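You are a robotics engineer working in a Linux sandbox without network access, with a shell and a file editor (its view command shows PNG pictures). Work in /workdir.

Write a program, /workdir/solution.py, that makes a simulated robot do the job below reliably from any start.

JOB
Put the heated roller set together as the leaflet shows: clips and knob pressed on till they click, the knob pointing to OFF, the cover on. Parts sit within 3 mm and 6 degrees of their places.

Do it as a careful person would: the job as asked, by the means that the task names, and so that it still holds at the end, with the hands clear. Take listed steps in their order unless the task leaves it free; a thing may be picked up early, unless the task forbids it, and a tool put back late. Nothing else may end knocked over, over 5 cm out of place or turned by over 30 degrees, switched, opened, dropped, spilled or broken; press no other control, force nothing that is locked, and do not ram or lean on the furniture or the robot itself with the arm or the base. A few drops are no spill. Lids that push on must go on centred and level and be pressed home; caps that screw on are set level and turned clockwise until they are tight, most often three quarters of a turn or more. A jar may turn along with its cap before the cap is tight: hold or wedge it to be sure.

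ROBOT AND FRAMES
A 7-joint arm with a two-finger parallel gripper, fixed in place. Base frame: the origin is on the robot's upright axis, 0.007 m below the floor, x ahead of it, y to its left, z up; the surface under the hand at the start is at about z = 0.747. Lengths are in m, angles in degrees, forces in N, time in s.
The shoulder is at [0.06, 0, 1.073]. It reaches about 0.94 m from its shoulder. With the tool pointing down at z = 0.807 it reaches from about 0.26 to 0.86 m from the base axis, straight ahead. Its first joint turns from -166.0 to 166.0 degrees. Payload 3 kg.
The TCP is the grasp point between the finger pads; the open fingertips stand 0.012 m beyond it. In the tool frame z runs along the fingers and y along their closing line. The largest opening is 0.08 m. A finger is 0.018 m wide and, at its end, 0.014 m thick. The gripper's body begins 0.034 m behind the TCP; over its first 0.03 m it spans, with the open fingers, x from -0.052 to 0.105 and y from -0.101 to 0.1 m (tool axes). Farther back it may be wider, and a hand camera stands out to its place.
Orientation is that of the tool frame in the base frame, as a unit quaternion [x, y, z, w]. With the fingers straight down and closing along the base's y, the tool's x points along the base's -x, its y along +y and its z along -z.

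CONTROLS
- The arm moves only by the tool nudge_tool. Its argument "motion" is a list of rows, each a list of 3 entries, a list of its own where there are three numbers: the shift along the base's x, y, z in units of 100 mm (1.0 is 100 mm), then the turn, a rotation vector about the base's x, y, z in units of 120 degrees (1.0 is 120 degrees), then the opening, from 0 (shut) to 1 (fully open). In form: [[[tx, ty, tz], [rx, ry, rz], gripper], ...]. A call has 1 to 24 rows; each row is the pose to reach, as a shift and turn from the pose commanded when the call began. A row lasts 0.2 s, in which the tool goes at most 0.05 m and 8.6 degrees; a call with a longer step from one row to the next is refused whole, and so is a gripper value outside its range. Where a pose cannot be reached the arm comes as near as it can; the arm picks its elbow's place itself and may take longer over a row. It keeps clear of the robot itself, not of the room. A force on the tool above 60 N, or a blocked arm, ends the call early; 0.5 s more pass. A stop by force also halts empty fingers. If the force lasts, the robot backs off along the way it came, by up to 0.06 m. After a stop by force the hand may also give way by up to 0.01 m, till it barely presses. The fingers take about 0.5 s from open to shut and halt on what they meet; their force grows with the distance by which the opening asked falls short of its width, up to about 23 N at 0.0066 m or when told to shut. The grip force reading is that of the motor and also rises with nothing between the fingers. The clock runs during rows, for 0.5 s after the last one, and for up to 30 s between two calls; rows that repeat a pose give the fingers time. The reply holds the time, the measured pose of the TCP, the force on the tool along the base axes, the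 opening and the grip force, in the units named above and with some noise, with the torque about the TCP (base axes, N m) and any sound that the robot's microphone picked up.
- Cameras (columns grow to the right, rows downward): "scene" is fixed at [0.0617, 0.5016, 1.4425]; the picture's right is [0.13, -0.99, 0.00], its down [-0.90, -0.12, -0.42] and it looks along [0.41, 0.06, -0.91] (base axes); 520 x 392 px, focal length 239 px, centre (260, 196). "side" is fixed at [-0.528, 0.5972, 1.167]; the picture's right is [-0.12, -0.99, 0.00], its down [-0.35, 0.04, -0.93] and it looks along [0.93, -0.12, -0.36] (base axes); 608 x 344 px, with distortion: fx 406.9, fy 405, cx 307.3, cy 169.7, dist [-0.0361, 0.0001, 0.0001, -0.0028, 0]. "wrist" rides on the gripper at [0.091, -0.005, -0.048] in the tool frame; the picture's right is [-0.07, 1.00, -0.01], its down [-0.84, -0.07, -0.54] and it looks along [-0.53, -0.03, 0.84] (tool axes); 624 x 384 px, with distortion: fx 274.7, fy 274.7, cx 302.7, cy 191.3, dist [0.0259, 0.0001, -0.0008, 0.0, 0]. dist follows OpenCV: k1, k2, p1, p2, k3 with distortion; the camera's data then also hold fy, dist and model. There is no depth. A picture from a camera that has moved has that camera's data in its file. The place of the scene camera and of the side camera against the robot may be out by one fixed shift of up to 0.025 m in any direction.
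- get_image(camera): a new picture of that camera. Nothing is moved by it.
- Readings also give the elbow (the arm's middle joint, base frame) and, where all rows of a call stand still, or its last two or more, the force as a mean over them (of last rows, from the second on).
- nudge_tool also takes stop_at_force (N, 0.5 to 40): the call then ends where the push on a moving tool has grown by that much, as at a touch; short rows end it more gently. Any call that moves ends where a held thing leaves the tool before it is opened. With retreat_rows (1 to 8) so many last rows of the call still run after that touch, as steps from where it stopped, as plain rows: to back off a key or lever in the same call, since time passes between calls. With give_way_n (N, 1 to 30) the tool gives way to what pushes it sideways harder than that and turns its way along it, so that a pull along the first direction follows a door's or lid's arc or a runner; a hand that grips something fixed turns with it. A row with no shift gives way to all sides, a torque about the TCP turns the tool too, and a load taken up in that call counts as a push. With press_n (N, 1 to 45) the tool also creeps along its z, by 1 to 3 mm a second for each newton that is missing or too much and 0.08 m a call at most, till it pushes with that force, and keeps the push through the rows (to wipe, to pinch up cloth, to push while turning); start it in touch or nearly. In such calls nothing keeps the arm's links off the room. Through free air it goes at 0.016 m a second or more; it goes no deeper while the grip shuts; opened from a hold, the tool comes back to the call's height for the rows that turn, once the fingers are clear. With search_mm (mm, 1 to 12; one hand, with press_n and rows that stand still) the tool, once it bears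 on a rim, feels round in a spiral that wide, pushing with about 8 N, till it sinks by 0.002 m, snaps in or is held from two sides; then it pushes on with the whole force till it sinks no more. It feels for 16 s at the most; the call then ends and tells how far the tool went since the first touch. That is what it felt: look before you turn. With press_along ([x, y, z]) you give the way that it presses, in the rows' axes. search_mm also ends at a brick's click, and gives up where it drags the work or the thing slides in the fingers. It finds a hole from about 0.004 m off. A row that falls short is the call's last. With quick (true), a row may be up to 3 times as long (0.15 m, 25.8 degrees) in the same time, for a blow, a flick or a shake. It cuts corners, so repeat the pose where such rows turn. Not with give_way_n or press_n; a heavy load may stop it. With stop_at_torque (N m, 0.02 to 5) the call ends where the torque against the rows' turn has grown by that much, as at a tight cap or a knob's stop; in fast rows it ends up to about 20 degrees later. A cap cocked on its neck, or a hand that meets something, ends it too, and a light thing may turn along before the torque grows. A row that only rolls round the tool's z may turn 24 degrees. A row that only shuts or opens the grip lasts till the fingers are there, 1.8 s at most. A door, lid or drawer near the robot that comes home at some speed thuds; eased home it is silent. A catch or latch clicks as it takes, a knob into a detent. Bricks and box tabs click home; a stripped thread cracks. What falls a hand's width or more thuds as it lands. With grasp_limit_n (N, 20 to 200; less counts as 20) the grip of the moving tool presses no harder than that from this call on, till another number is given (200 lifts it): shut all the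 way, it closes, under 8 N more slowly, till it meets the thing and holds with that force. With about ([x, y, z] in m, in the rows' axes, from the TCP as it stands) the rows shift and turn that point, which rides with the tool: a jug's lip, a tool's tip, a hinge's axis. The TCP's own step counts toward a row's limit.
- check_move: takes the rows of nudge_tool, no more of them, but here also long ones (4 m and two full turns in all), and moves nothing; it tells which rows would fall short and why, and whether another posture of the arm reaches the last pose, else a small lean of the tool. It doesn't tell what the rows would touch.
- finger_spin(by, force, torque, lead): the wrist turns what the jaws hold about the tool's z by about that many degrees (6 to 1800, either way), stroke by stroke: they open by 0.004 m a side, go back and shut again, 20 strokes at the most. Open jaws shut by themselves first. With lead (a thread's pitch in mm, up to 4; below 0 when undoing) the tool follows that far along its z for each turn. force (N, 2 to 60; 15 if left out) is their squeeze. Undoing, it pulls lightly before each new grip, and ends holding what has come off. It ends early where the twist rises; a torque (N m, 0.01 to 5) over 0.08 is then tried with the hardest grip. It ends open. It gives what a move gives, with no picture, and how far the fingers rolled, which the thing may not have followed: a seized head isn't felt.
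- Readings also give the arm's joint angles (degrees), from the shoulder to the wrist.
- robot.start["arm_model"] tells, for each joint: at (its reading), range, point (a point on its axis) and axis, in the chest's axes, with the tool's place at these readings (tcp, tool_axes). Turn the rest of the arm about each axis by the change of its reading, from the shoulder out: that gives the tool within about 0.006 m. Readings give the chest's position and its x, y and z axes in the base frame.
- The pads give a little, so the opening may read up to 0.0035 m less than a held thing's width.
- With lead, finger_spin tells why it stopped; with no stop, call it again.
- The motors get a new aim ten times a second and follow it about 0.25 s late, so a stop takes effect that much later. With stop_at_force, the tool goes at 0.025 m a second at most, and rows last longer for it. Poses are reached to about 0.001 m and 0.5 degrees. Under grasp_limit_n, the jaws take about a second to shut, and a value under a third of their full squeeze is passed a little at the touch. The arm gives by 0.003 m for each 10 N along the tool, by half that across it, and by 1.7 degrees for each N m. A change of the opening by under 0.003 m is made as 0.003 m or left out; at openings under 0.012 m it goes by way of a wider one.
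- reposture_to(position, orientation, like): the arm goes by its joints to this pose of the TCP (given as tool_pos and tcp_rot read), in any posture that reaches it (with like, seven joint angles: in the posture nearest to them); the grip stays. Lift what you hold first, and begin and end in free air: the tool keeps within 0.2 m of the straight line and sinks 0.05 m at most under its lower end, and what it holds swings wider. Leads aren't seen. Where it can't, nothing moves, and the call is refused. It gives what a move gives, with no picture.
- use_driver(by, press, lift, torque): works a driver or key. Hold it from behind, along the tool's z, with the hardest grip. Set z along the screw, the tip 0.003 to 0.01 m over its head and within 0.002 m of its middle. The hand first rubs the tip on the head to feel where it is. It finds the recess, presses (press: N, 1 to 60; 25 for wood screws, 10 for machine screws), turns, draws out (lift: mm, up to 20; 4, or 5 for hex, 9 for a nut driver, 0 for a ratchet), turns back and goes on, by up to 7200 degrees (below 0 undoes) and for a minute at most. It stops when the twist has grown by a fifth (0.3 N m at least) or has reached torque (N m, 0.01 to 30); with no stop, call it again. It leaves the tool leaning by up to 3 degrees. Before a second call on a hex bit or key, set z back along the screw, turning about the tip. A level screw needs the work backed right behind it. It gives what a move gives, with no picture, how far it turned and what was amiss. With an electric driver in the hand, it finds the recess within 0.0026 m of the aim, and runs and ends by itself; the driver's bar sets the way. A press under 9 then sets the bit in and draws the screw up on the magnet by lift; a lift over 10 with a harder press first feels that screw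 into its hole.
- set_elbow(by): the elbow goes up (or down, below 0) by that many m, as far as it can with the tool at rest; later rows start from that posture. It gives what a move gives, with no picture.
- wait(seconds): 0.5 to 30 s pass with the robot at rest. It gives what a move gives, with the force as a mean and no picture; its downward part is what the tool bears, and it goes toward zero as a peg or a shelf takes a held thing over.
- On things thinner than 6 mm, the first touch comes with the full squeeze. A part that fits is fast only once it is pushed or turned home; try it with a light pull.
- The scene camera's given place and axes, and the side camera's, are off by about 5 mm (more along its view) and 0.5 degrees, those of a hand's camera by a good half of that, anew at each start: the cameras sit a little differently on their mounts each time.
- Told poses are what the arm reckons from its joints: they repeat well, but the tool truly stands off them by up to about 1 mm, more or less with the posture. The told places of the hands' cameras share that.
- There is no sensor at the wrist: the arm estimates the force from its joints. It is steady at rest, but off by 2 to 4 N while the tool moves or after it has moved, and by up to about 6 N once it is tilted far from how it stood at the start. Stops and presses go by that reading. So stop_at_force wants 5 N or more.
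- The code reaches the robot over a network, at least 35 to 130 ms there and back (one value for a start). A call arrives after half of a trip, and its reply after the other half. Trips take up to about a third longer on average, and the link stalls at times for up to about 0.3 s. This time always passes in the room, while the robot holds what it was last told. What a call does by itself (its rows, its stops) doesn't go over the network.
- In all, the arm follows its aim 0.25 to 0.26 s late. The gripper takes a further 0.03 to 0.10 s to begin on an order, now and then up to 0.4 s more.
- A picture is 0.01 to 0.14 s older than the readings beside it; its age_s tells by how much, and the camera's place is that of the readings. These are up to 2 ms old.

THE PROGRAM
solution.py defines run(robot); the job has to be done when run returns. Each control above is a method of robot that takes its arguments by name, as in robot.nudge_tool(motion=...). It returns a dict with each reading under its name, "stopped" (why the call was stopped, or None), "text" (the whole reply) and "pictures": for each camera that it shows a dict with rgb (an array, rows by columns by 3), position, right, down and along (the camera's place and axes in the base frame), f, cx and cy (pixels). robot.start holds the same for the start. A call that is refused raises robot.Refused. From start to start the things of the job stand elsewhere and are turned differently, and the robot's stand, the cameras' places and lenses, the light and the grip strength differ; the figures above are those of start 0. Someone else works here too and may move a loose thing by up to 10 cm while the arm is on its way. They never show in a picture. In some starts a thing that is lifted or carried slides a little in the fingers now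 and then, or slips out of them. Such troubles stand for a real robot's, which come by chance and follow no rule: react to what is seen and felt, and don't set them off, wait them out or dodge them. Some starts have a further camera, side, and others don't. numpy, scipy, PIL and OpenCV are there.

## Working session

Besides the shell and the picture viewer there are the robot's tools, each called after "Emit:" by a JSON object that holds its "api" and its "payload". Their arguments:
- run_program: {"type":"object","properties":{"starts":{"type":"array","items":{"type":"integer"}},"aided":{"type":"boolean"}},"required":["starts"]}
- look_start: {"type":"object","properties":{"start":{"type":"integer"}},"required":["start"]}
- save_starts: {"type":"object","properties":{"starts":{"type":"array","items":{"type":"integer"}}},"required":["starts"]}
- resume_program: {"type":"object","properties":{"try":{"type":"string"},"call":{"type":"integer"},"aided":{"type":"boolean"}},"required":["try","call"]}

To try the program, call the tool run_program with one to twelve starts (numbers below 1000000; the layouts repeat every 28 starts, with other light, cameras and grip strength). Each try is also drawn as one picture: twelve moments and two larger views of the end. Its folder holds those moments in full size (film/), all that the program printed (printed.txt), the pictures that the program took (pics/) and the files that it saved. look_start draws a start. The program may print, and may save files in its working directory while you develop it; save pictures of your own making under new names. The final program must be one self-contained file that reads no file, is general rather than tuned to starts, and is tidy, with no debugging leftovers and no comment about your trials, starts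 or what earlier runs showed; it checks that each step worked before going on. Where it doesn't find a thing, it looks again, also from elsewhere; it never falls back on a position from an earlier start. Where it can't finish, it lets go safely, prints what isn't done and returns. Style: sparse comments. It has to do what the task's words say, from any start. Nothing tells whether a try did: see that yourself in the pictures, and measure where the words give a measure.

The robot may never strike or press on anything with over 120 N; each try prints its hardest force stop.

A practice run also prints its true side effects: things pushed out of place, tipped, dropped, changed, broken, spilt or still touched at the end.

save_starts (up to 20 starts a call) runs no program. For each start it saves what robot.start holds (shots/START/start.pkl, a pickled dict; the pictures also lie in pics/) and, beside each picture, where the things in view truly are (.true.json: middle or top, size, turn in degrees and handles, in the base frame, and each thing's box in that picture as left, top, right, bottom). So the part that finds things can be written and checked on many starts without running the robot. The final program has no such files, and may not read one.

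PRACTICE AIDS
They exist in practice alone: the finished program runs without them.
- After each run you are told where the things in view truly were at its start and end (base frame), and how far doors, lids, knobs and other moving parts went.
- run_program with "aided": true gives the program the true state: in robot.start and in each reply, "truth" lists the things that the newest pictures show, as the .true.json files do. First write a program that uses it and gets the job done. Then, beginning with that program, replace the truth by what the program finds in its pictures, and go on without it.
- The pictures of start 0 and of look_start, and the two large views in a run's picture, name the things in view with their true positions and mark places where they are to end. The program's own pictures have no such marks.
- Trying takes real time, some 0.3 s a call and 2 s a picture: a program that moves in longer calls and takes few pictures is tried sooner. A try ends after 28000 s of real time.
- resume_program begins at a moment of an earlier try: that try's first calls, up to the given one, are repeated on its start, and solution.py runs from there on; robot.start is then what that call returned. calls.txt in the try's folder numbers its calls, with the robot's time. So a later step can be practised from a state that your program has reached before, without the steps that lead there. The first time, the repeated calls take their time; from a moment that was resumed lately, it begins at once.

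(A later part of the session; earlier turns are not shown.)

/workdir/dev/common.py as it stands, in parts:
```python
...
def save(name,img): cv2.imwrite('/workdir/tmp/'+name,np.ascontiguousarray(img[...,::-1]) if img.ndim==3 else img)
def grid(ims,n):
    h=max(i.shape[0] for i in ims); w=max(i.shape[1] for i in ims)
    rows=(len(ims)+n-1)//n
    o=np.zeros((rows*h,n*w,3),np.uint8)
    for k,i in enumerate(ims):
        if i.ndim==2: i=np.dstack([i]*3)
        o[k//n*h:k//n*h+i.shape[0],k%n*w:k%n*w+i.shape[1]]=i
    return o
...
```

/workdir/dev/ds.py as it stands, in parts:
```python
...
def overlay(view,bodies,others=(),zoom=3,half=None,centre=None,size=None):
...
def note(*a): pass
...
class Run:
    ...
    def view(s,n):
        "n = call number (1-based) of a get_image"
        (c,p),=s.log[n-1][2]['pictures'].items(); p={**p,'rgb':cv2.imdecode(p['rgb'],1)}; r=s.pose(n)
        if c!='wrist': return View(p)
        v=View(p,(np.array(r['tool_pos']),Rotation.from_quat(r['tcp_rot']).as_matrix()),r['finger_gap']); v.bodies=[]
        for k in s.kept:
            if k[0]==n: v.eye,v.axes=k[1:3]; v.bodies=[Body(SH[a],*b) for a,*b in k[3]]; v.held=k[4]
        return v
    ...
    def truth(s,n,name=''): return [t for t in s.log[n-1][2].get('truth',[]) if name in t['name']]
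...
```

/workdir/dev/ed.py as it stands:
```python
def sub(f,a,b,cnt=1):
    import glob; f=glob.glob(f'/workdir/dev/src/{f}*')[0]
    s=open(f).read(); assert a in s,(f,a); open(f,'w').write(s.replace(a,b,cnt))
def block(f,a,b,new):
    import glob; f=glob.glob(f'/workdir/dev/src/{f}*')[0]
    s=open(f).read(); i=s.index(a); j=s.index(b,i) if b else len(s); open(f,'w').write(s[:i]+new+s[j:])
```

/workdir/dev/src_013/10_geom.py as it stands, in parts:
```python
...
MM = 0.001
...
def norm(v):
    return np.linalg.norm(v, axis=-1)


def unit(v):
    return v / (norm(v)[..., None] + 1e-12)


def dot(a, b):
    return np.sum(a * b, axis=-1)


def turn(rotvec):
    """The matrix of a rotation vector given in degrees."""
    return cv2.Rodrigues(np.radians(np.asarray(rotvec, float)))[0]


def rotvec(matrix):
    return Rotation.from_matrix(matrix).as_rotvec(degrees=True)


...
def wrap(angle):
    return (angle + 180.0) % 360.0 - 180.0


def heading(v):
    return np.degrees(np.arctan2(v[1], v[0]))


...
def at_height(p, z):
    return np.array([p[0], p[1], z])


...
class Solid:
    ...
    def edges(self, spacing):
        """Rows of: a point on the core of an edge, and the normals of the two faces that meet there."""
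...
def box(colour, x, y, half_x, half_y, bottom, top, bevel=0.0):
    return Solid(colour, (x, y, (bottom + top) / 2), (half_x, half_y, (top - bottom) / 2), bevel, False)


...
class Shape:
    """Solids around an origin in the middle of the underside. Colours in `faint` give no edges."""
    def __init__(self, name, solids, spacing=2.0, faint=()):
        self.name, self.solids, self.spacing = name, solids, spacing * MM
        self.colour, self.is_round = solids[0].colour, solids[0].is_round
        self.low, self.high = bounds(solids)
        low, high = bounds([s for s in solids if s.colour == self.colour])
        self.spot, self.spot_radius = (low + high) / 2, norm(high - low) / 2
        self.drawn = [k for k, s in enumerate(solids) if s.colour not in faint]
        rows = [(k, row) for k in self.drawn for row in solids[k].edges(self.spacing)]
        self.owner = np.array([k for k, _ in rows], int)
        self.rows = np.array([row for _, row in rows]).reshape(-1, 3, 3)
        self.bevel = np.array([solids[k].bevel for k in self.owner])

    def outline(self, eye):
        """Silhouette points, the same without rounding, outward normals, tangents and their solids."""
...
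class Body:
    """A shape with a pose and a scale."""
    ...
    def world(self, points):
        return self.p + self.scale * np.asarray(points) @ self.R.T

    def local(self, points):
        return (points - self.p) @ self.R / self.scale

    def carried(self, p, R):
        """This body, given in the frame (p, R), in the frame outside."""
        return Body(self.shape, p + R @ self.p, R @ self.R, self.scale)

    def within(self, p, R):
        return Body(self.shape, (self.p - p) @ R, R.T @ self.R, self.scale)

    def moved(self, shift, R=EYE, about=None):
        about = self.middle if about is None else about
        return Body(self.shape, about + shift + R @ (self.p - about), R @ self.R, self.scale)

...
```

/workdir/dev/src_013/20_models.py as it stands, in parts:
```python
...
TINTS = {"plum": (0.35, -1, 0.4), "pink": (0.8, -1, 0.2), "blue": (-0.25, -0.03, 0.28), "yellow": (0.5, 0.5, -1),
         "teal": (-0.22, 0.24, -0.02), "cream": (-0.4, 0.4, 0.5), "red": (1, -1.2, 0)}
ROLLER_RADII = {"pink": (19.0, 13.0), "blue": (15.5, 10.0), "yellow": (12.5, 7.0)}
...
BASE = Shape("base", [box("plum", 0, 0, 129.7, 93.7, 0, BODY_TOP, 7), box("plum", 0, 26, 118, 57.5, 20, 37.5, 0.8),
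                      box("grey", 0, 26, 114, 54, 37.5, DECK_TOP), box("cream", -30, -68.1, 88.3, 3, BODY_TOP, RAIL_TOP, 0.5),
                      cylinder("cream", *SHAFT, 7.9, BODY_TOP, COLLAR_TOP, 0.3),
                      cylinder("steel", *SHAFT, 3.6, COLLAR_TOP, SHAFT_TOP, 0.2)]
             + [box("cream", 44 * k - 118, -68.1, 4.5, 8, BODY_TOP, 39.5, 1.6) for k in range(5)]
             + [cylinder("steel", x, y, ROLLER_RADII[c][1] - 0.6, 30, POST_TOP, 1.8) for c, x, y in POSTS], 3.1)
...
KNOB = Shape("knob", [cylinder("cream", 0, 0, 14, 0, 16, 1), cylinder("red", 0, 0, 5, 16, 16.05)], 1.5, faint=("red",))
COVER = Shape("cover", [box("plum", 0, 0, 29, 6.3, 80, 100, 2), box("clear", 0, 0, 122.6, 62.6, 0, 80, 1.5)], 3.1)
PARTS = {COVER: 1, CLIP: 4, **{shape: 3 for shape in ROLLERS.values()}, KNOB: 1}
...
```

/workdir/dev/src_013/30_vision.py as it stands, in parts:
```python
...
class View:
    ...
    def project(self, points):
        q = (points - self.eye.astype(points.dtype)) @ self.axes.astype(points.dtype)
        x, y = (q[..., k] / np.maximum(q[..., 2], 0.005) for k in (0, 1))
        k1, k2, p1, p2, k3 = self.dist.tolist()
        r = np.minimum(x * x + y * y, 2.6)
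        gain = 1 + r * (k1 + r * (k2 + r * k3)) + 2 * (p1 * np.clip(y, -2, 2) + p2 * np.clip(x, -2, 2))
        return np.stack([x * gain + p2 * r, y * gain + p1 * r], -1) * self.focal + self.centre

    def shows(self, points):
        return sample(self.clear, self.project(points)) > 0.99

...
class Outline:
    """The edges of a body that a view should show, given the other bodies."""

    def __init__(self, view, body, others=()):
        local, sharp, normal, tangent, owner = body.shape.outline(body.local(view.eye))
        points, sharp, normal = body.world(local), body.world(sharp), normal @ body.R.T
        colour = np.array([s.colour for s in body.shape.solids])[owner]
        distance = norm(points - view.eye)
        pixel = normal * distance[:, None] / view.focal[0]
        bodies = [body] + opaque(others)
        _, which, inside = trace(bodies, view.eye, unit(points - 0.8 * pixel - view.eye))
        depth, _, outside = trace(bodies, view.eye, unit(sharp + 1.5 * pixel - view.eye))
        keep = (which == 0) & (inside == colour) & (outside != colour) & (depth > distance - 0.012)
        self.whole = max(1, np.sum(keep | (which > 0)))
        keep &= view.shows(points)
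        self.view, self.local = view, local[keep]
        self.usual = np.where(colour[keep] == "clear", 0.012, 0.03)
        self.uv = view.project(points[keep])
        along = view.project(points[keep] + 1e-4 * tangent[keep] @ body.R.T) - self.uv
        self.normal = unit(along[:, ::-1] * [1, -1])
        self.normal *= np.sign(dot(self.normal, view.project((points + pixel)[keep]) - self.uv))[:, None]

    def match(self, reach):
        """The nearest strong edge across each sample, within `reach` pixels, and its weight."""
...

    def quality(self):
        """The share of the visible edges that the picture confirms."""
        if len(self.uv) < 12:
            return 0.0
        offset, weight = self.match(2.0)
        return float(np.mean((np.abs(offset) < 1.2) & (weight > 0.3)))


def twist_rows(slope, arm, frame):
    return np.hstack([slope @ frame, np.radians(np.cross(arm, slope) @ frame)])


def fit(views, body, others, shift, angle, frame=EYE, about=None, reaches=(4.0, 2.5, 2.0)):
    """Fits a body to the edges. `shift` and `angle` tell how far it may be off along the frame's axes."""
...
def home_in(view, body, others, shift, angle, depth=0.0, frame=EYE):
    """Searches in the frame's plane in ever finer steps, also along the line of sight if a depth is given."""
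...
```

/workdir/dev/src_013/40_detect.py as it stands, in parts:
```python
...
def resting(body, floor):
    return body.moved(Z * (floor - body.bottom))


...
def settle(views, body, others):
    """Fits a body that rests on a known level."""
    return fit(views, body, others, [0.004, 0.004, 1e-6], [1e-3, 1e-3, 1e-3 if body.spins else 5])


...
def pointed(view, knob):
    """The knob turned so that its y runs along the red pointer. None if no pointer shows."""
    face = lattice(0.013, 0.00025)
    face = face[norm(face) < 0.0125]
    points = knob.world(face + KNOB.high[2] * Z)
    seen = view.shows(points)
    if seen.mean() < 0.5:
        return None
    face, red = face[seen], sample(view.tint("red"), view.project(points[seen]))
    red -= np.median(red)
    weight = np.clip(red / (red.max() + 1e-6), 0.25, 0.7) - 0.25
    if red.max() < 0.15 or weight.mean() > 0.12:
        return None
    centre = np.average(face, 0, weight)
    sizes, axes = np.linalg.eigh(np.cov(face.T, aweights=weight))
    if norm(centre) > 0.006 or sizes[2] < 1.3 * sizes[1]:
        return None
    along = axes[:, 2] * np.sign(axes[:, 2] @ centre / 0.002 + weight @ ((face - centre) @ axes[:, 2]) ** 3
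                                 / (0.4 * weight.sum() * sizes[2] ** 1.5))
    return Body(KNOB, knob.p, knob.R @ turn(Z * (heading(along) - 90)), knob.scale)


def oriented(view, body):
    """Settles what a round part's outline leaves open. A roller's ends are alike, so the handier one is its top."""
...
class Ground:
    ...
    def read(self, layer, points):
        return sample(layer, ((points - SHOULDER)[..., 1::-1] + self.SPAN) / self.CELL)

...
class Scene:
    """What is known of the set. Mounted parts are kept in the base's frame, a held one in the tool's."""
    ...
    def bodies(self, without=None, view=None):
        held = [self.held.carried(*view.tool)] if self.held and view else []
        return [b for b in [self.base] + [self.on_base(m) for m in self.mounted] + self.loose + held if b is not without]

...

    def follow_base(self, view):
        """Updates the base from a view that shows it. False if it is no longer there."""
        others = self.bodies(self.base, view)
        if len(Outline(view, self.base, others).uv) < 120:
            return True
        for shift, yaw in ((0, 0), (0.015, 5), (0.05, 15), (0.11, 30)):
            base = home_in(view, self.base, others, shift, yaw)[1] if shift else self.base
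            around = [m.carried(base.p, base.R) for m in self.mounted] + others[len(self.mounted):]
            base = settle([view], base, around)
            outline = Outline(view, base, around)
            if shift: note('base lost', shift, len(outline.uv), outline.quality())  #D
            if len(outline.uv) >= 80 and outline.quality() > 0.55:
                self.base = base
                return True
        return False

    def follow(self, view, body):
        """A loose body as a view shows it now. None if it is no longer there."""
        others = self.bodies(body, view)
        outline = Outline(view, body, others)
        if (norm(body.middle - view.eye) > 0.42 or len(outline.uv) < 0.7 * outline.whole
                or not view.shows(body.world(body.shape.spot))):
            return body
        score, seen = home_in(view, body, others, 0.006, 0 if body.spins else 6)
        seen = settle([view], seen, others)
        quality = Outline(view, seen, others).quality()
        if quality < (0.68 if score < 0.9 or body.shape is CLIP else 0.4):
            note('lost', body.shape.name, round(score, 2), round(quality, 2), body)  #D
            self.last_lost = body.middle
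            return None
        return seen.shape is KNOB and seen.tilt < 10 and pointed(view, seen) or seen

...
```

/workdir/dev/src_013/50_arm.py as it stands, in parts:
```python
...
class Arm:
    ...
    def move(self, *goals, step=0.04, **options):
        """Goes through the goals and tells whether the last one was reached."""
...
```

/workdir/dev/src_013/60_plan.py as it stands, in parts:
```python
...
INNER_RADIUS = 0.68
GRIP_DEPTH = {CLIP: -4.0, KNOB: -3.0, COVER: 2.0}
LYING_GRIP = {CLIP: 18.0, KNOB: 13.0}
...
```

```bash
cd /workdir/dev; cat > /tmp/e.py <<'EOF'
from ed import *
sub('20','COVER = Shape("cover", [box("plum", 0, 0, 29, 6.3, 80, 100, 2), box("clear", 0, 0, 122.6, 62.6, 0, 80, 1.5)], 3.1)',
 'COVER = Shape("cover", [box("plum", 0, 0, 29.4, 6.7, 77.7, 100.9, 3.5), box("clear", 0, 0, 122.6, 62.6, 0, 80, 1.5)], 1.5)')
sub('10','rows = [(k, row) for k in self.drawn for row in solids[k].edges(self.spacing)]',
 'rows = [(k, row) for k in self.drawn for row in solids[k].edges(self.spacing * (1 + (solids[k].colour == "clear")))]')
sub('30','''        self.whole = max(1, np.sum(keep | (which > 0)))
        keep &= view.shows(points)
''','''        crisp = (colour != "clear") | (norm(body.world(body.shape.spot) - view.eye) > 0.2)
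        self.whole = max(1, np.sum(crisp & (keep | (which > 0))))
        keep &= crisp & view.shows(points)
''')
sub('30','"""The edges of a body that a view should show, given the other bodies."""','"""The edges of a body that a view should show, given the other bodies. From near, clear walls give none."""')
sub('60','COVER: 2.0}','COVER: 3.0}')
EOF
python /tmp/e.py 2>&1 || PYTHONPATH=. python /tmp/e.py
cat > t.py <<'EOF'
from ds import *
import ds
for s in (2,8,12,16,20,24):
    r=Run(f'013_start{s}'); cnt=0
    for K in r.kept:
        n=K[0]
        T=r.truth(n,'cover')
        if not T: continue
        v=r.view(n); t=T[0]; sc=v.bodies[0].scale
        if t.get('tilt',0)>1: continue
        c=np.array(t['centre']); b=Body(COVER,c,turn(Z*t['yaw']),sc); b=b.moved(c-b.middle)
        d=norm(b.world(COVER.spot)-v.eye)
        if abs(b.bottom-v.bodies[0].p[2])>.004 or d>.32: continue
        b=resting(b,v.bodies[0].p[2]); b0=b.moved(np.array([.002,-.002,0]),turn(Z*2))
        S=Scene(v.bodies[0],None); S.loose=[q for q in v.bodies[1:] if q.shape is not COVER]+[b0]
        N=[]; ds.note=lambda *a:N.append(a)
        f=S.follow(v,b0)
        if f is b0: continue
        cnt+=1
        if cnt>9: break
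        if f is None: print(s,n,'%.2f'%d,'LOST',N[0][2:4]); continue
        print(s,n,'%.2f'%d,((f.p-b.p)@b.R/MM).round(1),round(rotvec(f.R@b.R.T)[2],1),round(Outline(v,f,S.bodies(b0)).quality(),2))
EOF
python t.py
```

```text
Traceback (most recent call last):
  File "/tmp/e.py", line 1, in <module>
    from ed import *
ModuleNotFoundError: No module named 'ed'
2 955 0.12 [-0.5  0.9  0. ] 0.0 1.0
2 969 0.13 [0.1 0.9 0. ] 0.6 1.0
2 971 0.24 [-0.1  0.6 -0. ] 0.5 0.67
2 974 0.13 [-0.3  0.6  0. ] 0.6 1.0
8 483 0.11 [-0.3 -0.6  0. ] -0.3 0.96
8 488 0.11 [ 0.5 -0.9  0. ] -0.2 1.0
8 493 0.11 [ 0.3 -0.2  0. ] -0.2 1.0
8 498 0.11 [-0.1 -0.6  0. ] -0.3 0.96
8 503 0.11 [ 0.5 -1.4 -0. ] -0.3 0.96
8 508 0.11 [-0.3 -0.4  0. ] -0.3 0.96
8 513 0.11 [-0.8 -0.5 -0. ] -0.2 1.0
8 518 0.11 [-0.4 -0.2  0. ] -0.3 0.96
8 523 0.11 [ 0.3 -0.5  0. ] -0.2 1.0
12 426 0.12 [-0.6  3.1 -0. ] -0.5 0.77
12 431 0.12 [-0.7  1.8 -0. ] -0.5 1.0
12 436 0.12 [-1.   3.7 -0. ] -0.4 0.77
12 441 0.12 [-0.4  0.7  0. ] -0.2 1.0
12 459 0.13 [-1.   2.6 -0. ] -0.6 1.0
16 239 0.30 [ 0.5  0.8 -0. ] -0.5 0.8
16 340 0.14 [ 0.3 -1.2 -0. ] -0.2 1.0
16 354 0.14 [0.  0.1 0. ] 0.2 1.0
16 368 0.14 [0.  0.5 0. ] -0.1 1.0
16 382 0.14 [ 0.3 -0.4  0. ] -0.3 1.0
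16 396 0.14 [ 0.1 -0.3  0. ] 0.6 1.0
16 410 0.14 [ 0.5 -0.3  0. ] -0.1 1.0
16 425 0.14 [ 0.6 -0.3  0. ] -0.1 1.0
16 439 0.14 [ 0.1 -0.5  0. ] -0.1 1.0
20 187 0.27 [-0.2 -0.3  0. ] -0.5 0.75
20 445 0.13 [-1.  -0.7  0. ] -0.6 1.0
20 447 0.20 [-0.5 -1.3 -0. ] -0.6 0.96
20 450 0.14 [-1.2 -0.5  0. ] -0.6 1.0
20 452 0.20 [-0.4 -1.4 -0. ] -0.5 0.59
20 455 0.14 [-1.2 -0.7  0. ] -0.6 1.0
20 457 0.20 [ 0.2 -0.8 -0. ] -0.5 0.97
20 460 0.14 [-0.9 -0.1  0. ] -0.6 1.0
20 462 0.20 [-0.2 -1.4 -0. ] -0.5 0.57
24 508 0.21 [-0.1 -0.1 -0. ] -0.3 0.52
24 543 0.11 [ 0.2  0.7 -0. ] -0.3 1.0
24 557 0.12 [0. 1. 0.] -0.0 1.0
```

```bash
cd /workdir/dev; cat > t.py <<'EOF'
from ds import *
import ds
ims=[]
for s,ns in ((12,(426,436,441,459)),(20,(452,)),(24,(508,))):
    r=Run(f'013_start{s}')
    for n in ns:
        T=r.truth(n,'cover')
        v=r.view(n); t=T[0]; sc=v.bodies[0].scale
        c=np.array(t['centre']); b=Body(COVER,c,turn(Z*t['yaw']),sc); b=b.moved(c-b.middle)
        print(s,n,t['size'],sc,(b.bottom-v.bodies[0].p[2])/MM,b.local(v.eye)/MM, t.get('foot_top_z'), v.bodies[0].p[2])
        b=resting(b,v.bodies[0].p[2]); b0=b.moved(np.array([.002,-.002,0]),turn(Z*2))
        S=Scene(v.bodies[0],None); S.loose=[q for q in v.bodies[1:] if q.shape is not COVER]+[b0]
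        f=S.follow(v,b0)
        ims.append(overlay(v,[f],half=130,centre=f.world(COVER.spot),size=480))
save('a.png',grid(ims,3))
EOF
python t.py
```

```text
12 426 [0.243, 0.124, 0.099] 0.9828429486848268 -0.6499703842673954 [  0.685 106.374 152.986] [0.734, 0.833] 0.7340655436231179
12 436 [0.243, 0.124, 0.099] 0.9828429486848268 -0.6499703842673954 [ -0.939 106.289 152.769] [0.734, 0.833] 0.7340655436231179
12 441 [0.243, 0.124, 0.099] 0.9828429486848268 -0.6499703842673954 [ -1.411 107.601 152.992] [0.734, 0.833] 0.7340655436231179
12 459 [0.243, 0.124, 0.099] 0.9828429486848268 -0.6499702090905224 [ -1.129  89.541 187.869] [0.734, 0.833] 0.7340655434479411
20 452 [0.232, 0.118, 0.094] 0.9394586880484523 0.1544532996233805 [-92.28   12.107 281.303] [0.742, 0.836] 0.7414498558883322
24 508 [0.23, 0.117, 0.094] 0.9341061784058973 -0.41872470218473623 [-31.353 210.561 155.439] [0.746, 0.84] 0.7462930680016072
```

View /workdir/tmp/a.png

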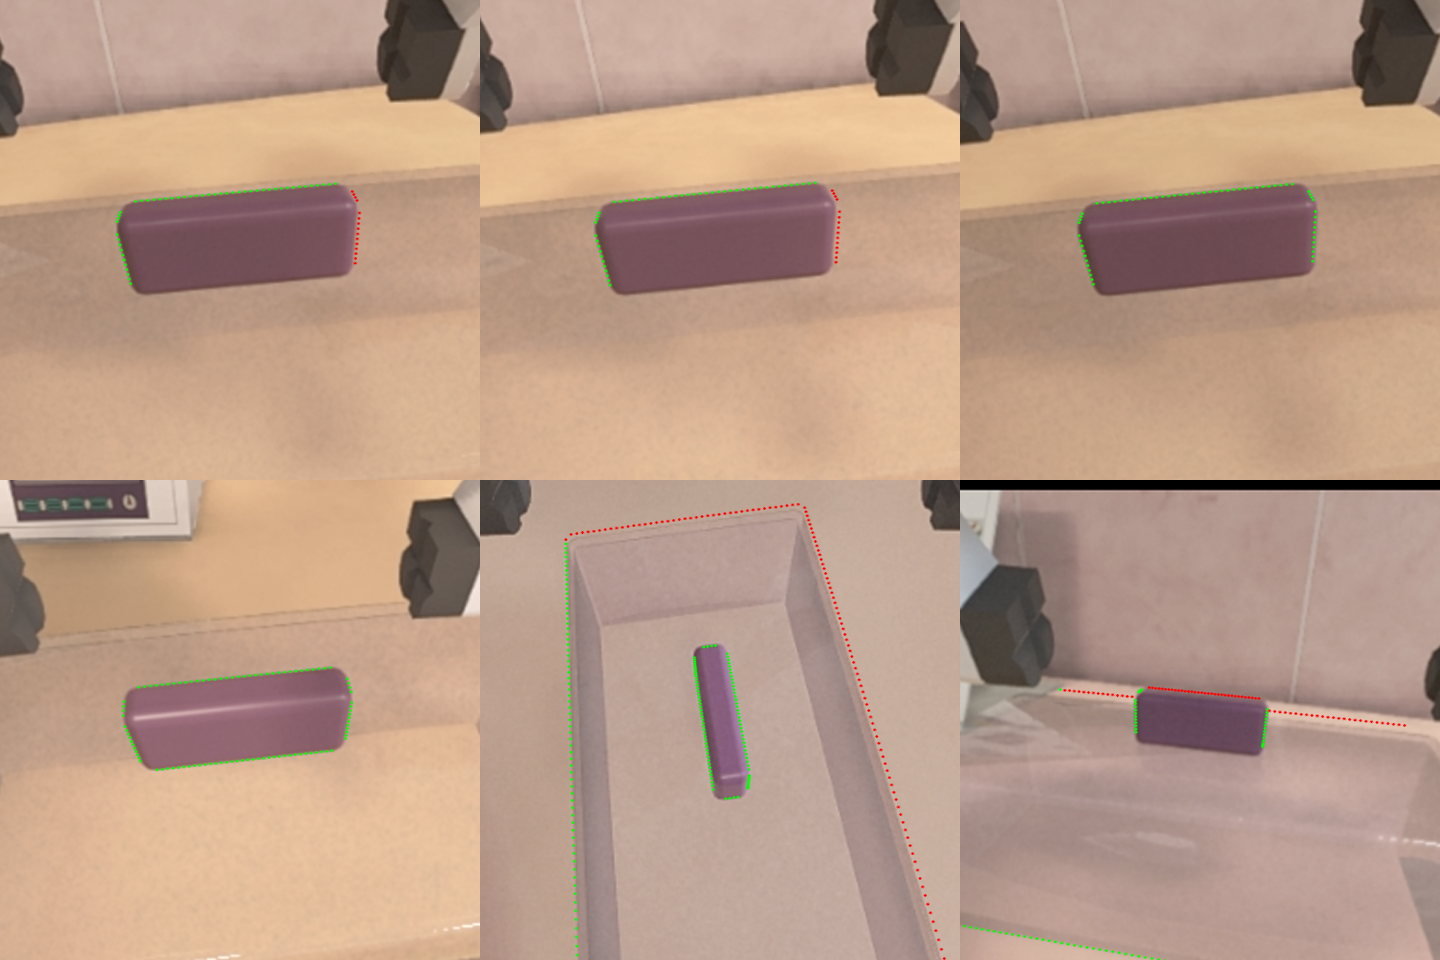

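```bash
cd /workdir/dev; cat > t.py <<'EOF'
from ds import *
import ds
D=[]
for name in sorted(glob.glob('/workdir/runs/01[23]_*')):
    r=Run(os.path.basename(name)); seen=[]
    for K in r.kept:
        n=K[0]
        T=r.truth(n,'cover')
        if not T or T[0].get('tilt',0)>1: continue
        t=T[0]; base=K[3][0]; sc=base[3]
        c=np.array(t['centre']); b=Body(COVER,c,turn(Z*t['yaw']),sc); b=b.moved(c-b.middle)
        d=norm(b.world(COVER.spot)-K[1])
        if abs(b.bottom-base[1][2])>.004 or d>.45 or any(norm(b.local(K[1])-e)<.04 for e in seen): continue
        v=r.view(n)
        if not v.shows(b.world(COVER.spot)): continue
        seen.append(b.local(K[1])); D.append((v,resting(b,base[1][2]),[q for q in v.bodies if q.shape is not COVER],d))
print(len(D),sum(d>.2 for *_,d in D))
for hx,hy,top,bv,ht in [(122.6,62.6,80,1.5,100.9),(122.6,62.6,78,1.5,100.9),(122.6,62.6,78,1.5,100.4),(122.2,62.2,78,1.5,100.4),(122,62,78,2,100.4),(122.6,62.6,78,3,100.4)]:
    S=Shape("cover", [box("plum", 0, 0, 29.4, 6.7, 77.7, ht, 3.5), box("clear", 0, 0, hx, hy, 0, top, bv)], 1.5); ds.COVER=S
    out=[]
    for v,b,o,d in D:
        q=Body(S,b.p,b.R,b.scale); f=settle([v],q,o); out.append((d,Outline(v,f,o).quality(),norm(f.p-b.p)/MM))
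    out=np.array(out); n=out[:,0]<.2
    print(hx,hy,top,bv,ht,'near',out[n,1].mean().round(2),out[n,1].min().round(2),out[n,2].mean().round(2),out[n,2].max().round(2),'far',out[~n,1].mean().round(2),np.sort(out[~n,1])[:3].round(2),out[~n,2].mean().round(2),out[~n,2].max().round(2))
EOF
python t.py
```

```text
42 33
122.6 62.6 80 1.5 100.9 near 0.97 0.8 1.25 3.1 far 0.75 [0.48 0.52 0.62] 1.13 2.59
122.6 62.6 78 1.5 100.9 near 0.99 0.96 1.21 2.79 far 0.78 [0.49 0.49 0.55] 1.21 2.57
122.6 62.6 78 1.5 100.4 near 0.98 0.96 1.09 2.44 far 0.79 [0.52 0.58 0.59] 1.19 2.6
122.2 62.2 78 1.5 100.4 near 0.98 0.96 1.09 2.44 far 0.83 [0.62 0.66 0.67] 1.27 2.9
122 62 78 2 100.4 near 0.98 0.96 1.09 2.44 far 0.88 [0.72 0.72 0.76] 1.55 3.56
122.6 62.6 78 3 100.4 near 0.98 0.96 1.09 2.44 far 0.89 [0.72 0.73 0.73] 1.48 3.57
```

```bash
cd /workdir/dev; cat > e.py <<'EOF'
from ed import *
sub('20','77.7, 100.9, 3.5), box("clear", 0, 0, 122.6, 62.6, 0, 80, 1.5)]','77.7, 100.4, 3.5), box("clear", 0, 0, 122.5, 62.5, 0, 78, 2.4)]')
sub('20','"red": (1, -1.2, 0)','"red": (1, -1, 0)')
sub('40','red.max() < 0.15','red.max() < 0.12')
sub('40','return seen.shape is KNOB and seen.tilt < 10 and pointed(view, seen) or seen',
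'''if seen.shape is KNOB and norm(seen.p - view.eye) < 0.25 and len(outline.uv) > 0.95 * outline.whole:
            return oriented(view, seen)
        return seen.shape is KNOB and seen.tilt < 10 and pointed(view, seen) or seen''')
EOF
python e.py; grep -n -i 'knob' ../runs/013_start2/notes.txt | cut -c1-190 | head -70
```

```text
17:28 found knob 2.46 B(0.3323 0.4923 0.7427 t0 y166)
197:496 plan knob B(0.3317 0.4924 0.7427 t0 y172) P(r0.56 az61 z0.753 tw66 p-8) 16 0 5 P(r0.65 az47 z0.784 tw52 p-8) None
200:503 SETBACK knob a part slipped out of the fingers
201:505 found knob 2.47 B(0.3603 0.4501 0.7427 t0 y-177)
202:506 plan knob B(0.3603 0.4501 0.7427 t0 y-177) P(r0.54 az57 z0.753 tw82 p-22) 16 0 8 P(r0.65 az47 z0.784 tw52 p-22) None
223:543 SETBACK knob the part would not go on
225:551 plan knob B(0.3102 0.5174 0.7427 t0 y122) P(r0.58 az64 z0.753 tw12 p-8) 16 0 4 P(r0.65 az47 z0.784 tw52 p-8) None
230:562 SETBACK knob the part would not go on
233:571 plan knob B(0.3102 0.5188 0.7427 t0 y157) P(r0.58 az64 z0.753 tw47 p-8) 16 0 5 P(r0.65 az47 z0.784 tw52 p-8) None
254:609 SETBACK knob the part would not go on
256:617 plan knob B(0.2513 0.5197 0.7427 t0 y134) P(r0.55 az70 z0.753 tw19 p-8) 16 0 4 P(r0.65 az47 z0.784 tw52 p-8) None
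278:655 SETBACK knob the part would not go on
280:663 plan knob B(0.2505 0.5198 0.7427 t0 y148) P(r0.55 az70 z0.753 tw33 p-8) 16 0 5 P(r0.65 az47 z0.784 tw52 p-8) None
301:701 SETBACK knob the part would not go on
303:709 plan knob B(0.3094 0.4590 0.7427 t0 y133) P(r0.52 az62 z0.753 tw26 p-8) 16 0 4 P(r0.65 az47 z0.784 tw52 p-8) None
325:747 SETBACK knob the part would not go on
327:755 plan knob B(0.2501 0.5804 0.7427 t0 y155) P(r0.61 az72 z0.753 tw38 p-8) 16 0 5 P(r0.65 az47 z0.784 tw52 p-8) None
351:793 SETBACK knob the part would not go on
353:801 plan knob B(0.3702 0.5197 0.7427 t0 y140) P(r0.61 az59 z0.753 tw36 p-8) 16 0 5 P(r0.65 az47 z0.784 tw52 p-8) None
355:807 SETBACK knob the part would not go on
357:816 plan knob B(0.1902 0.5811 0.7427 t0 y130) P(r0.60 az77 z0.753 tw8 p-8) 16 0 5 P(r0.65 az47 z0.784 tw52 p-8) None
379:855 SETBACK knob the part would not go on
381:863 plan knob B(0.3098 0.5216 0.7427 t0 y140) P(r0.58 az64 z0.753 tw31 p-8) 16 0 5 P(r0.65 az47 z0.784 tw52 p-8) None
383:869 SETBACK knob the part would not go on
385:878 plan knob B(0.3098 0.5811 0.7427 t0 y115) P(r0.63 az67 z0.753 tw3 p-8) 16 0 5 P(r0.65 az47 z0.784 tw52 p-8) None
407:917 SETBACK knob the part would not go on
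410:921 SETBACK knob a part slipped out of the fingers
411:923 found knob 2.32 B(0.3637 0.3646 0.7427 t0 y168)
412:924 plan knob B(0.3637 0.3646 0.7427 t0 y168) P(r0.47 az50 z0.753 tw88 p-8) 16 0 7 P(r0.65 az47 z0.784 tw67 p-8) None
```

```bash
cd /workdir/dev; cat > tknob.py <<'EOF'
from ds import *
import ds,sys
for name in [d for a in sys.argv[1:] for d in sorted(glob.glob(f'/workdir/runs/{a}_*'))]:
    r=Run(os.path.basename(name)); out=[]
    for K in r.kept:
        n=K[0]
        T=r.truth(n,'knob')
        if not T: continue
        t=T[0]; base=K[3][0]; sc=base[3]; tilt=t.get('tilt',0)
        if 3<tilt<177: continue
        c=np.array(t['centre']); b=Body(KNOB,c,turn(Z*t['yaw']),sc); b=b.moved(c-b.middle)
        d=norm(b.p-K[1])
        if abs(b.bottom-base[1][2])>.004 or d>.42: continue
        v=r.view(n); b=resting(b,base[1][2]); o=[q for q in v.bodies if q.shape is not KNOB]
        ol=Outline(v,b,o)
        if len(ol.uv)<=.95*ol.whole: continue
        f=settle([v],home_in(v,b,o,.006,0)[1],o); g=oriented(v,f)
        ok=(g.tilt>90)==(tilt>90)
        out.append('%.2f%s%s'%(d,'u' if tilt>90 else ':%.0f'%wrap(heading(g.R[:,0])-t['yaw']),'' if ok else 'WRONG')+('(%.0fmm)'%(norm(f.p-b.p)/MM) if norm(f.p-b.p)>.0025 else ''))
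    print(os.path.basename(name),' '.join(out))
EOF
python tknob.py 012 013
```

```text
012_start13 0.25:2 0.22:2 0.22:1 0.26:1 0.23:1 0.23:1 0.32:3 0.32:6 0.32:6 0.32:1 0.32:8 0.32:-1 0.32:7 0.21:0 0.21:-1 0.21:-0 0.21:-1 0.21:-0 0.21:1 0.21:1 0.21:0 0.21:0 0.21:0 0.21:0 0.21:-0 0.21:-1 0.21:-1
012_start2 0.20:-1 0.34:1 0.33:3 0.32:4 0.29:1 0.29:2 0.26:-3 0.26:-3 0.29:-0 0.30:-2 0.30:-2 0.29:1 0.30:-1 0.29:-1 0.29:0 0.30:-1 0.29:1 0.30:-1 0.21:-1 0.21:-0 0.28:-0 0.21:-0 0.21:0 0.21:-1 0.21:-1 0.21:-0 0.21:-0 0.28:-0 0.21:1 0.21:1 0.21:1 0.21:1 0.21:0 0.21:-1
012_start20 
012_start23 0.33:5 0.28:0 0.37:1 0.34:1 0.35:1 0.40:-151 0.27:0 0.26:3 0.33:-15 0.24:2 0.25:3 0.37:-2 0.24:2 0.19:-0 0.21:-1 0.21:1
012_start24 
012_start3 0.34:8 0.33:8 0.33:7 0.27:-0 0.22:-1 0.39:4 0.24:3 0.39:6 0.31:-14 0.39:5 0.28:2 0.26:1 0.26:2
013_start12 0.25:1(3mm) 0.33:-158 0.27:-2 0.35:-151(3mm) 0.34:1(3mm) 0.37:12 0.34:2(4mm) 0.37:15 0.22:-0
013_start16 0.34:1 0.37:11 0.34:15 0.23:1
013_start2 0.19:-1 0.33:1 0.33:2 0.36:-1 0.35:-1 0.31:2 0.29:3 0.29:2 0.34:0WRONG 0.28:-0 0.30:-1 0.28:1 0.30:-2 0.21:-1 0.28u 0.22u 0.21u 0.21u 0.21u 0.21u 0.21u 0.21u 0.21u 0.21u 0.21u 0.21u 0.28:1 0.21:0
013_start20 0.36:1(3mm) 0.20:0
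013_start24 0.22:1 0.35:6 0.34:7 0.30:5 0.31:-3 0.26:1 0.32:7 0.31:8 0.31:17 0.18:1
013_start8 0.41:10 0.39:-2 0.37:-7 0.24:-2 0.25:-0 0.19:0
```

```bash
cd /workdir/dev; cat > e.py <<'EOF'
from ed import *
block('30','    def quality(self):','def twist_rows','''    def quality(self, *shifts):
        """The share of the visible edges that the picture confirms, at worst among those that a shift would move."""
        if len(self.uv) < 12:
            return 0.0
        offset, weight = self.match(2.0)
        confirmed = (np.abs(offset) < 1.2) & (weight > 0.3)
        moved = [dot(unit(self.view.project(self.points + MM * s) - self.uv), self.normal) ** 2 for s in shifts]
        return float(min(np.average(confirmed, weights=w) for w in moved or [None]))


''')
sub('30','self.view, self.local = view, local[keep]','self.view, self.local, self.points = view, local[keep], points[keep]')
sub('30','''        self.uv = view.project(points[keep])
        along = view.project(points[keep] + 1e-4''','''        self.uv = view.project(self.points)
        along = view.project(self.points + 1e-4''')
block('40','    def follow_base','    def follow(self','''    def follow_base(self, view):
        """Updates the base from a view that shows it. False if it is no longer there."""
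        others = self.bodies(self.base, view)
        if len(Outline(view, self.base, others).uv) < 120:
            return True
        far, fits = norm(self.base.middle - view.eye) > 0.35, []
        for shift, yaw in ((0, 0), (0.015, 5), (0.05, 15), (0.11, 30)):
            base = home_in(view, self.base, others, shift, yaw)[1] if shift else self.base
            around = [m.carried(base.p, base.R) for m in self.mounted] + others[len(self.mounted):]
            base = settle([view], base, around)
            outline = Outline(view, base, around)
            if shift: note('base lost', shift, len(outline.uv), outline.quality(), outline.quality(*base.R.T[:2]))  #D
            if len(outline.uv) >= 80 and outline.quality() > 0.55:
                fits.append((outline.quality(*base.R.T[:2]) - 0.08 * bool(shift), self.base if far and not shift else base))
                if fits[-1][0] > 0.52:
                    break
        self.base = max(fits, key=first, default=(0, self.base))[1]
        return bool(fits)

''')
EOF
python e.py; cat > tbase.py <<'EOF'
from ds import *
import ds,sys,time
from multiprocessing import Pool
def one(name):
    r=Run(os.path.basename(name)); out=[]; sc=None; E=[]; t0=time.time(); wide=0
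    for K in r.kept[:130]:
        n=K[0]; v=r.view(n); b=v.bodies[0]
        if sc is None: sc=Scene(b,None)
        rest=v.bodies[1:-1] if v.held else v.bodies[1:]
        on=[q for q in rest if q.bottom>b.p[2]+.02]
        sc.mounted=[q.within(b.p,b.R) for q in on]; sc.loose=[q for q in rest if q not in on]; sc.held=v.bodies[-1].within(*v.tool) if v.held else None
        N=[]; ds.note=lambda *a:N.append(a)
        ok=sc.follow_base(v); wide+=bool(N)
        T=r.truth(n,'base')
        if not T: continue
        e=norm(sc.base.p[:2]-T[0]['centre'][:2])/MM; E.append(e)
        if not ok or e>2.5: out.append('%d:%s%.0f(%.2f)'%(n,'' if ok else 'LOST',e,norm(v.eye-b.p)))
    print(os.path.basename(name),len(E),wide,np.median(E).round(1),' '.join(out),'%.0fs'%(time.time()-t0),flush=True)
if __name__=='__main__': Pool(2).map(one,[d for a in sys.argv[1:] for d in sorted(glob.glob(f'/workdir/runs/{a}_*'))],1)
EOF
python tbase.py 012 013
```

```text
012_start13 97 0 0.4  10s
012_start2 109 0 0.8  12s
012_start20 45 2 1.1 31:56(0.21) 6s
012_start23 105 1 0.5  13s
012_start24 82 2 0.4  10s
012_start3 84 0 0.5  10s
013_start12 87 1 0.8 65:3(0.35) 133:3(0.22) 10s
013_start16 101 1 0.9  10s
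013_start2 130 1 0.5 403:3(0.37) 411:3(0.24) 15s
013_start20 117 4 0.9 202:4(0.36) 209:3(0.34) 216:3(0.37) 222:4(0.22) 259:5(0.37) 266:3(0.34) 273:3(0.37) 302:3(0.36) 314:3(0.37) 321:3(0.26) 354:3(0.20) 15s
013_start24 99 0 0.4  11s
013_start8 123 0 0.9  14s
```

```bash
cd /workdir/dev; cat > t.py <<'EOF'
from ds import *
import ds,sys
r=Run(sys.argv[1]); sc=None
print(open(r.dir+'/notes.txt').read().split('\n')[1])
for K in r.kept[:130]:
    n=K[0]; v=r.view(n); b=v.bodies[0]
    if sc is None: sc=Scene(b,None); T=r.truth(n,'base') or [t for t in r.start['truth'] if 'base' in t['name']]; print(T[0]['size'],T[0]['foot_top_z'],b.scale*.260,b.p[2])
    rest=v.bodies[1:-1] if v.held else v.bodies[1:]
    on=[q for q in rest if q.bottom>b.p[2]+.02]
    sc.mounted=[q.within(b.p,b.R) for q in on]; sc.loose=[q for q in rest if q not in on]; sc.held=v.bodies[-1].within(*v.tool) if v.held else None
    b0=sc.base; ok=sc.follow_base(v)
    T=r.truth(n,'base')
    if not T or not int(sys.argv[2])<n<int(sys.argv[3]): continue
    o=Outline(v,sc.base,sc.bodies(sc.base,v))
    print(n,(at_height(sc.base.p-T[0]['centre'],0)@b.R/MM)[:2].round(1),round(wrap(heading(sc.base.R[:,0])-T[0]['yaw']),1),(b.local(v.eye)*100).round(),len(o.uv),round(o.quality(),2),round(o.quality(*b.R.T[:2]),2),'=' if b0 is sc.base else '')
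EOF
python t.py 013_start20 185 330
```

```text
28 fine B(0.6036 -0.1477 0.7786 t0 y-10) 0.939 [0.004 -0.001 -0.000 -0.159 -0.049 0.250] 0.766
[0.245, 0.177, 0.074] [0.742, 0.816] 0.2442592588925976 0.7414497453838087
187 [ 0.5 -0.8] 0.2 [-22.  -9.  15.] 228 0.93 0.79 
195 [ 0.5 -0.8] 0.2 [-17.  39.  26.] 88 0.39 0.17 =
202 [-0.7  4.4] 0.2 [-17.  31.  15.] 310 0.88 0.85 
209 [-1.3  2.6] -0.1 [-5. 24. 26.] 219 0.71 0.65 
216 [-1.3  2.6] -0.1 [-11.  33.  19.] 278 0.66 0.39 =
222 [ 4.4 -0.4] 0.2 [-6. -6. 22.] 285 0.8 0.23 
224 [-0.8 -0.7] 0.1 [-6. -7. 14.] 172 0.97 0.76 
230 [-0.3 -0.4] 0.1 [-6. -7. 19.] 268 0.91 0.91 
240 [ 0.2 -0.4] 0.2 [-7. -7. 19.] 265 0.91 0.91 
243 [ 0.8 -1.2] 0.0 [-30. -10.  19.] 308 0.87 0.86 
251 [ 0.8 -1.2] 0.0 [ 1. 19. 19.] 38 0.74 0.38 =
259 [-0.4  5.1] 0.3 [-16.  32.  15.] 279 0.84 0.82 
266 [-1.1  2.5] -0.1 [-5. 25. 26.] 218 0.72 0.66 
273 [-1.   2.5] -0.1 [-11.  33.  19.] 270 0.73 0.61 =
279 [0.6 0.2] -0.3 [-11.  -7.  22.] 268 0.63 0.6 
281 [-0.2 -0.4] 0.1 [-11.  -7.  14.] 205 0.94 0.91 
283 [ 0.3 -0.7] 0.1 [-11.  -7.  14.] 200 0.93 0.84 
289 [ 0.1 -0.5] 0.2 [-11.  -7.  19.] 294 0.93 0.94 
299 [-0.1 -0.4] 0.2 [-11.  -7.  19.] 292 0.92 0.89 
302 [ 2.7 -1.2] 0.2 [-35.   2.  15.] 330 0.87 0.76 
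314 [ 2.7 -1.2] 0.2 [-32. -13.  19.] 245 0.62 0.23 =
321 [ 2.7 -1.2] 0.2 [-12.  15.  19.] 0 0.0 0.0 =
328 [1.  0.3] 0.4 [-27.  19.  15.] 134 0.91 0.84 
```

```bash
cd /workdir/dev; cat > t2.py <<'EOF'
from ds import *
import ds,sys
r=Run('013_start20'); v=r.view(222); b=v.bodies[0]; T=r.truth(222,'base')[0]
tb=Body(BASE,at_height(T['centre'],b.p[2]),turn(Z*T['yaw']),b.scale)
rest=v.bodies[1:]
on=[q.within(b.p,b.R) for q in rest[:-1] if q.bottom>b.p[2]+.02]; oth=[q for q in rest[:-1] if q.bottom<=b.p[2]+.02]+rest[-1:]
b0=tb.moved(tb.R@[-.0013,.0026,0])
for shift,yaw in ((0,0),(.006,2),(.015,5),(.05,15)):
    others=[m.carried(b0.p,b0.R) for m in on]+oth
    q=home_in(v,b0,others,shift,yaw)[1] if shift else b0
    others=[m.carried(q.p,q.R) for m in on]+oth
    f=settle([v],q,others); o=Outline(v,f,others)
    print(shift,(q.p-tb.p)@tb.R/MM,(f.p-tb.p)@tb.R/MM,o.quality(),o.quality(*f.R.T[:2]))
f=fit([v],b0,others,[0.004, 0.004, 1e-6], [1e-3, 1e-3,5],reaches=(9.,5.,3.,2.)); print((f.p-tb.p)@tb.R/MM)
save('a.png',overlay(v,[settle([v],b0,others)],others,zoom=2)[::-1,::-1])
EOF
python t2.py
```

```text
0 [-1.3  2.6  0. ] [1.881 1.768 0.   ] 0.4791666666666667 0.4083182151551541
0.006 [-0.35  -0.482  0.   ] [ 0.103 -0.373  0.   ] 0.9823321554770318 0.9789137364608922
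0.015 [ 7.447 -0.935  0.   ] [ 4.412 -0.378  0.   ] 0.7900355871886121 0.22546179148023826
0.05 [-13.116  -0.567   0.   ] [-12.457  -0.427   0.   ] 0.6814814814814815 0.09569167602293759
[ 0.081 -0.393  0.   ]
```

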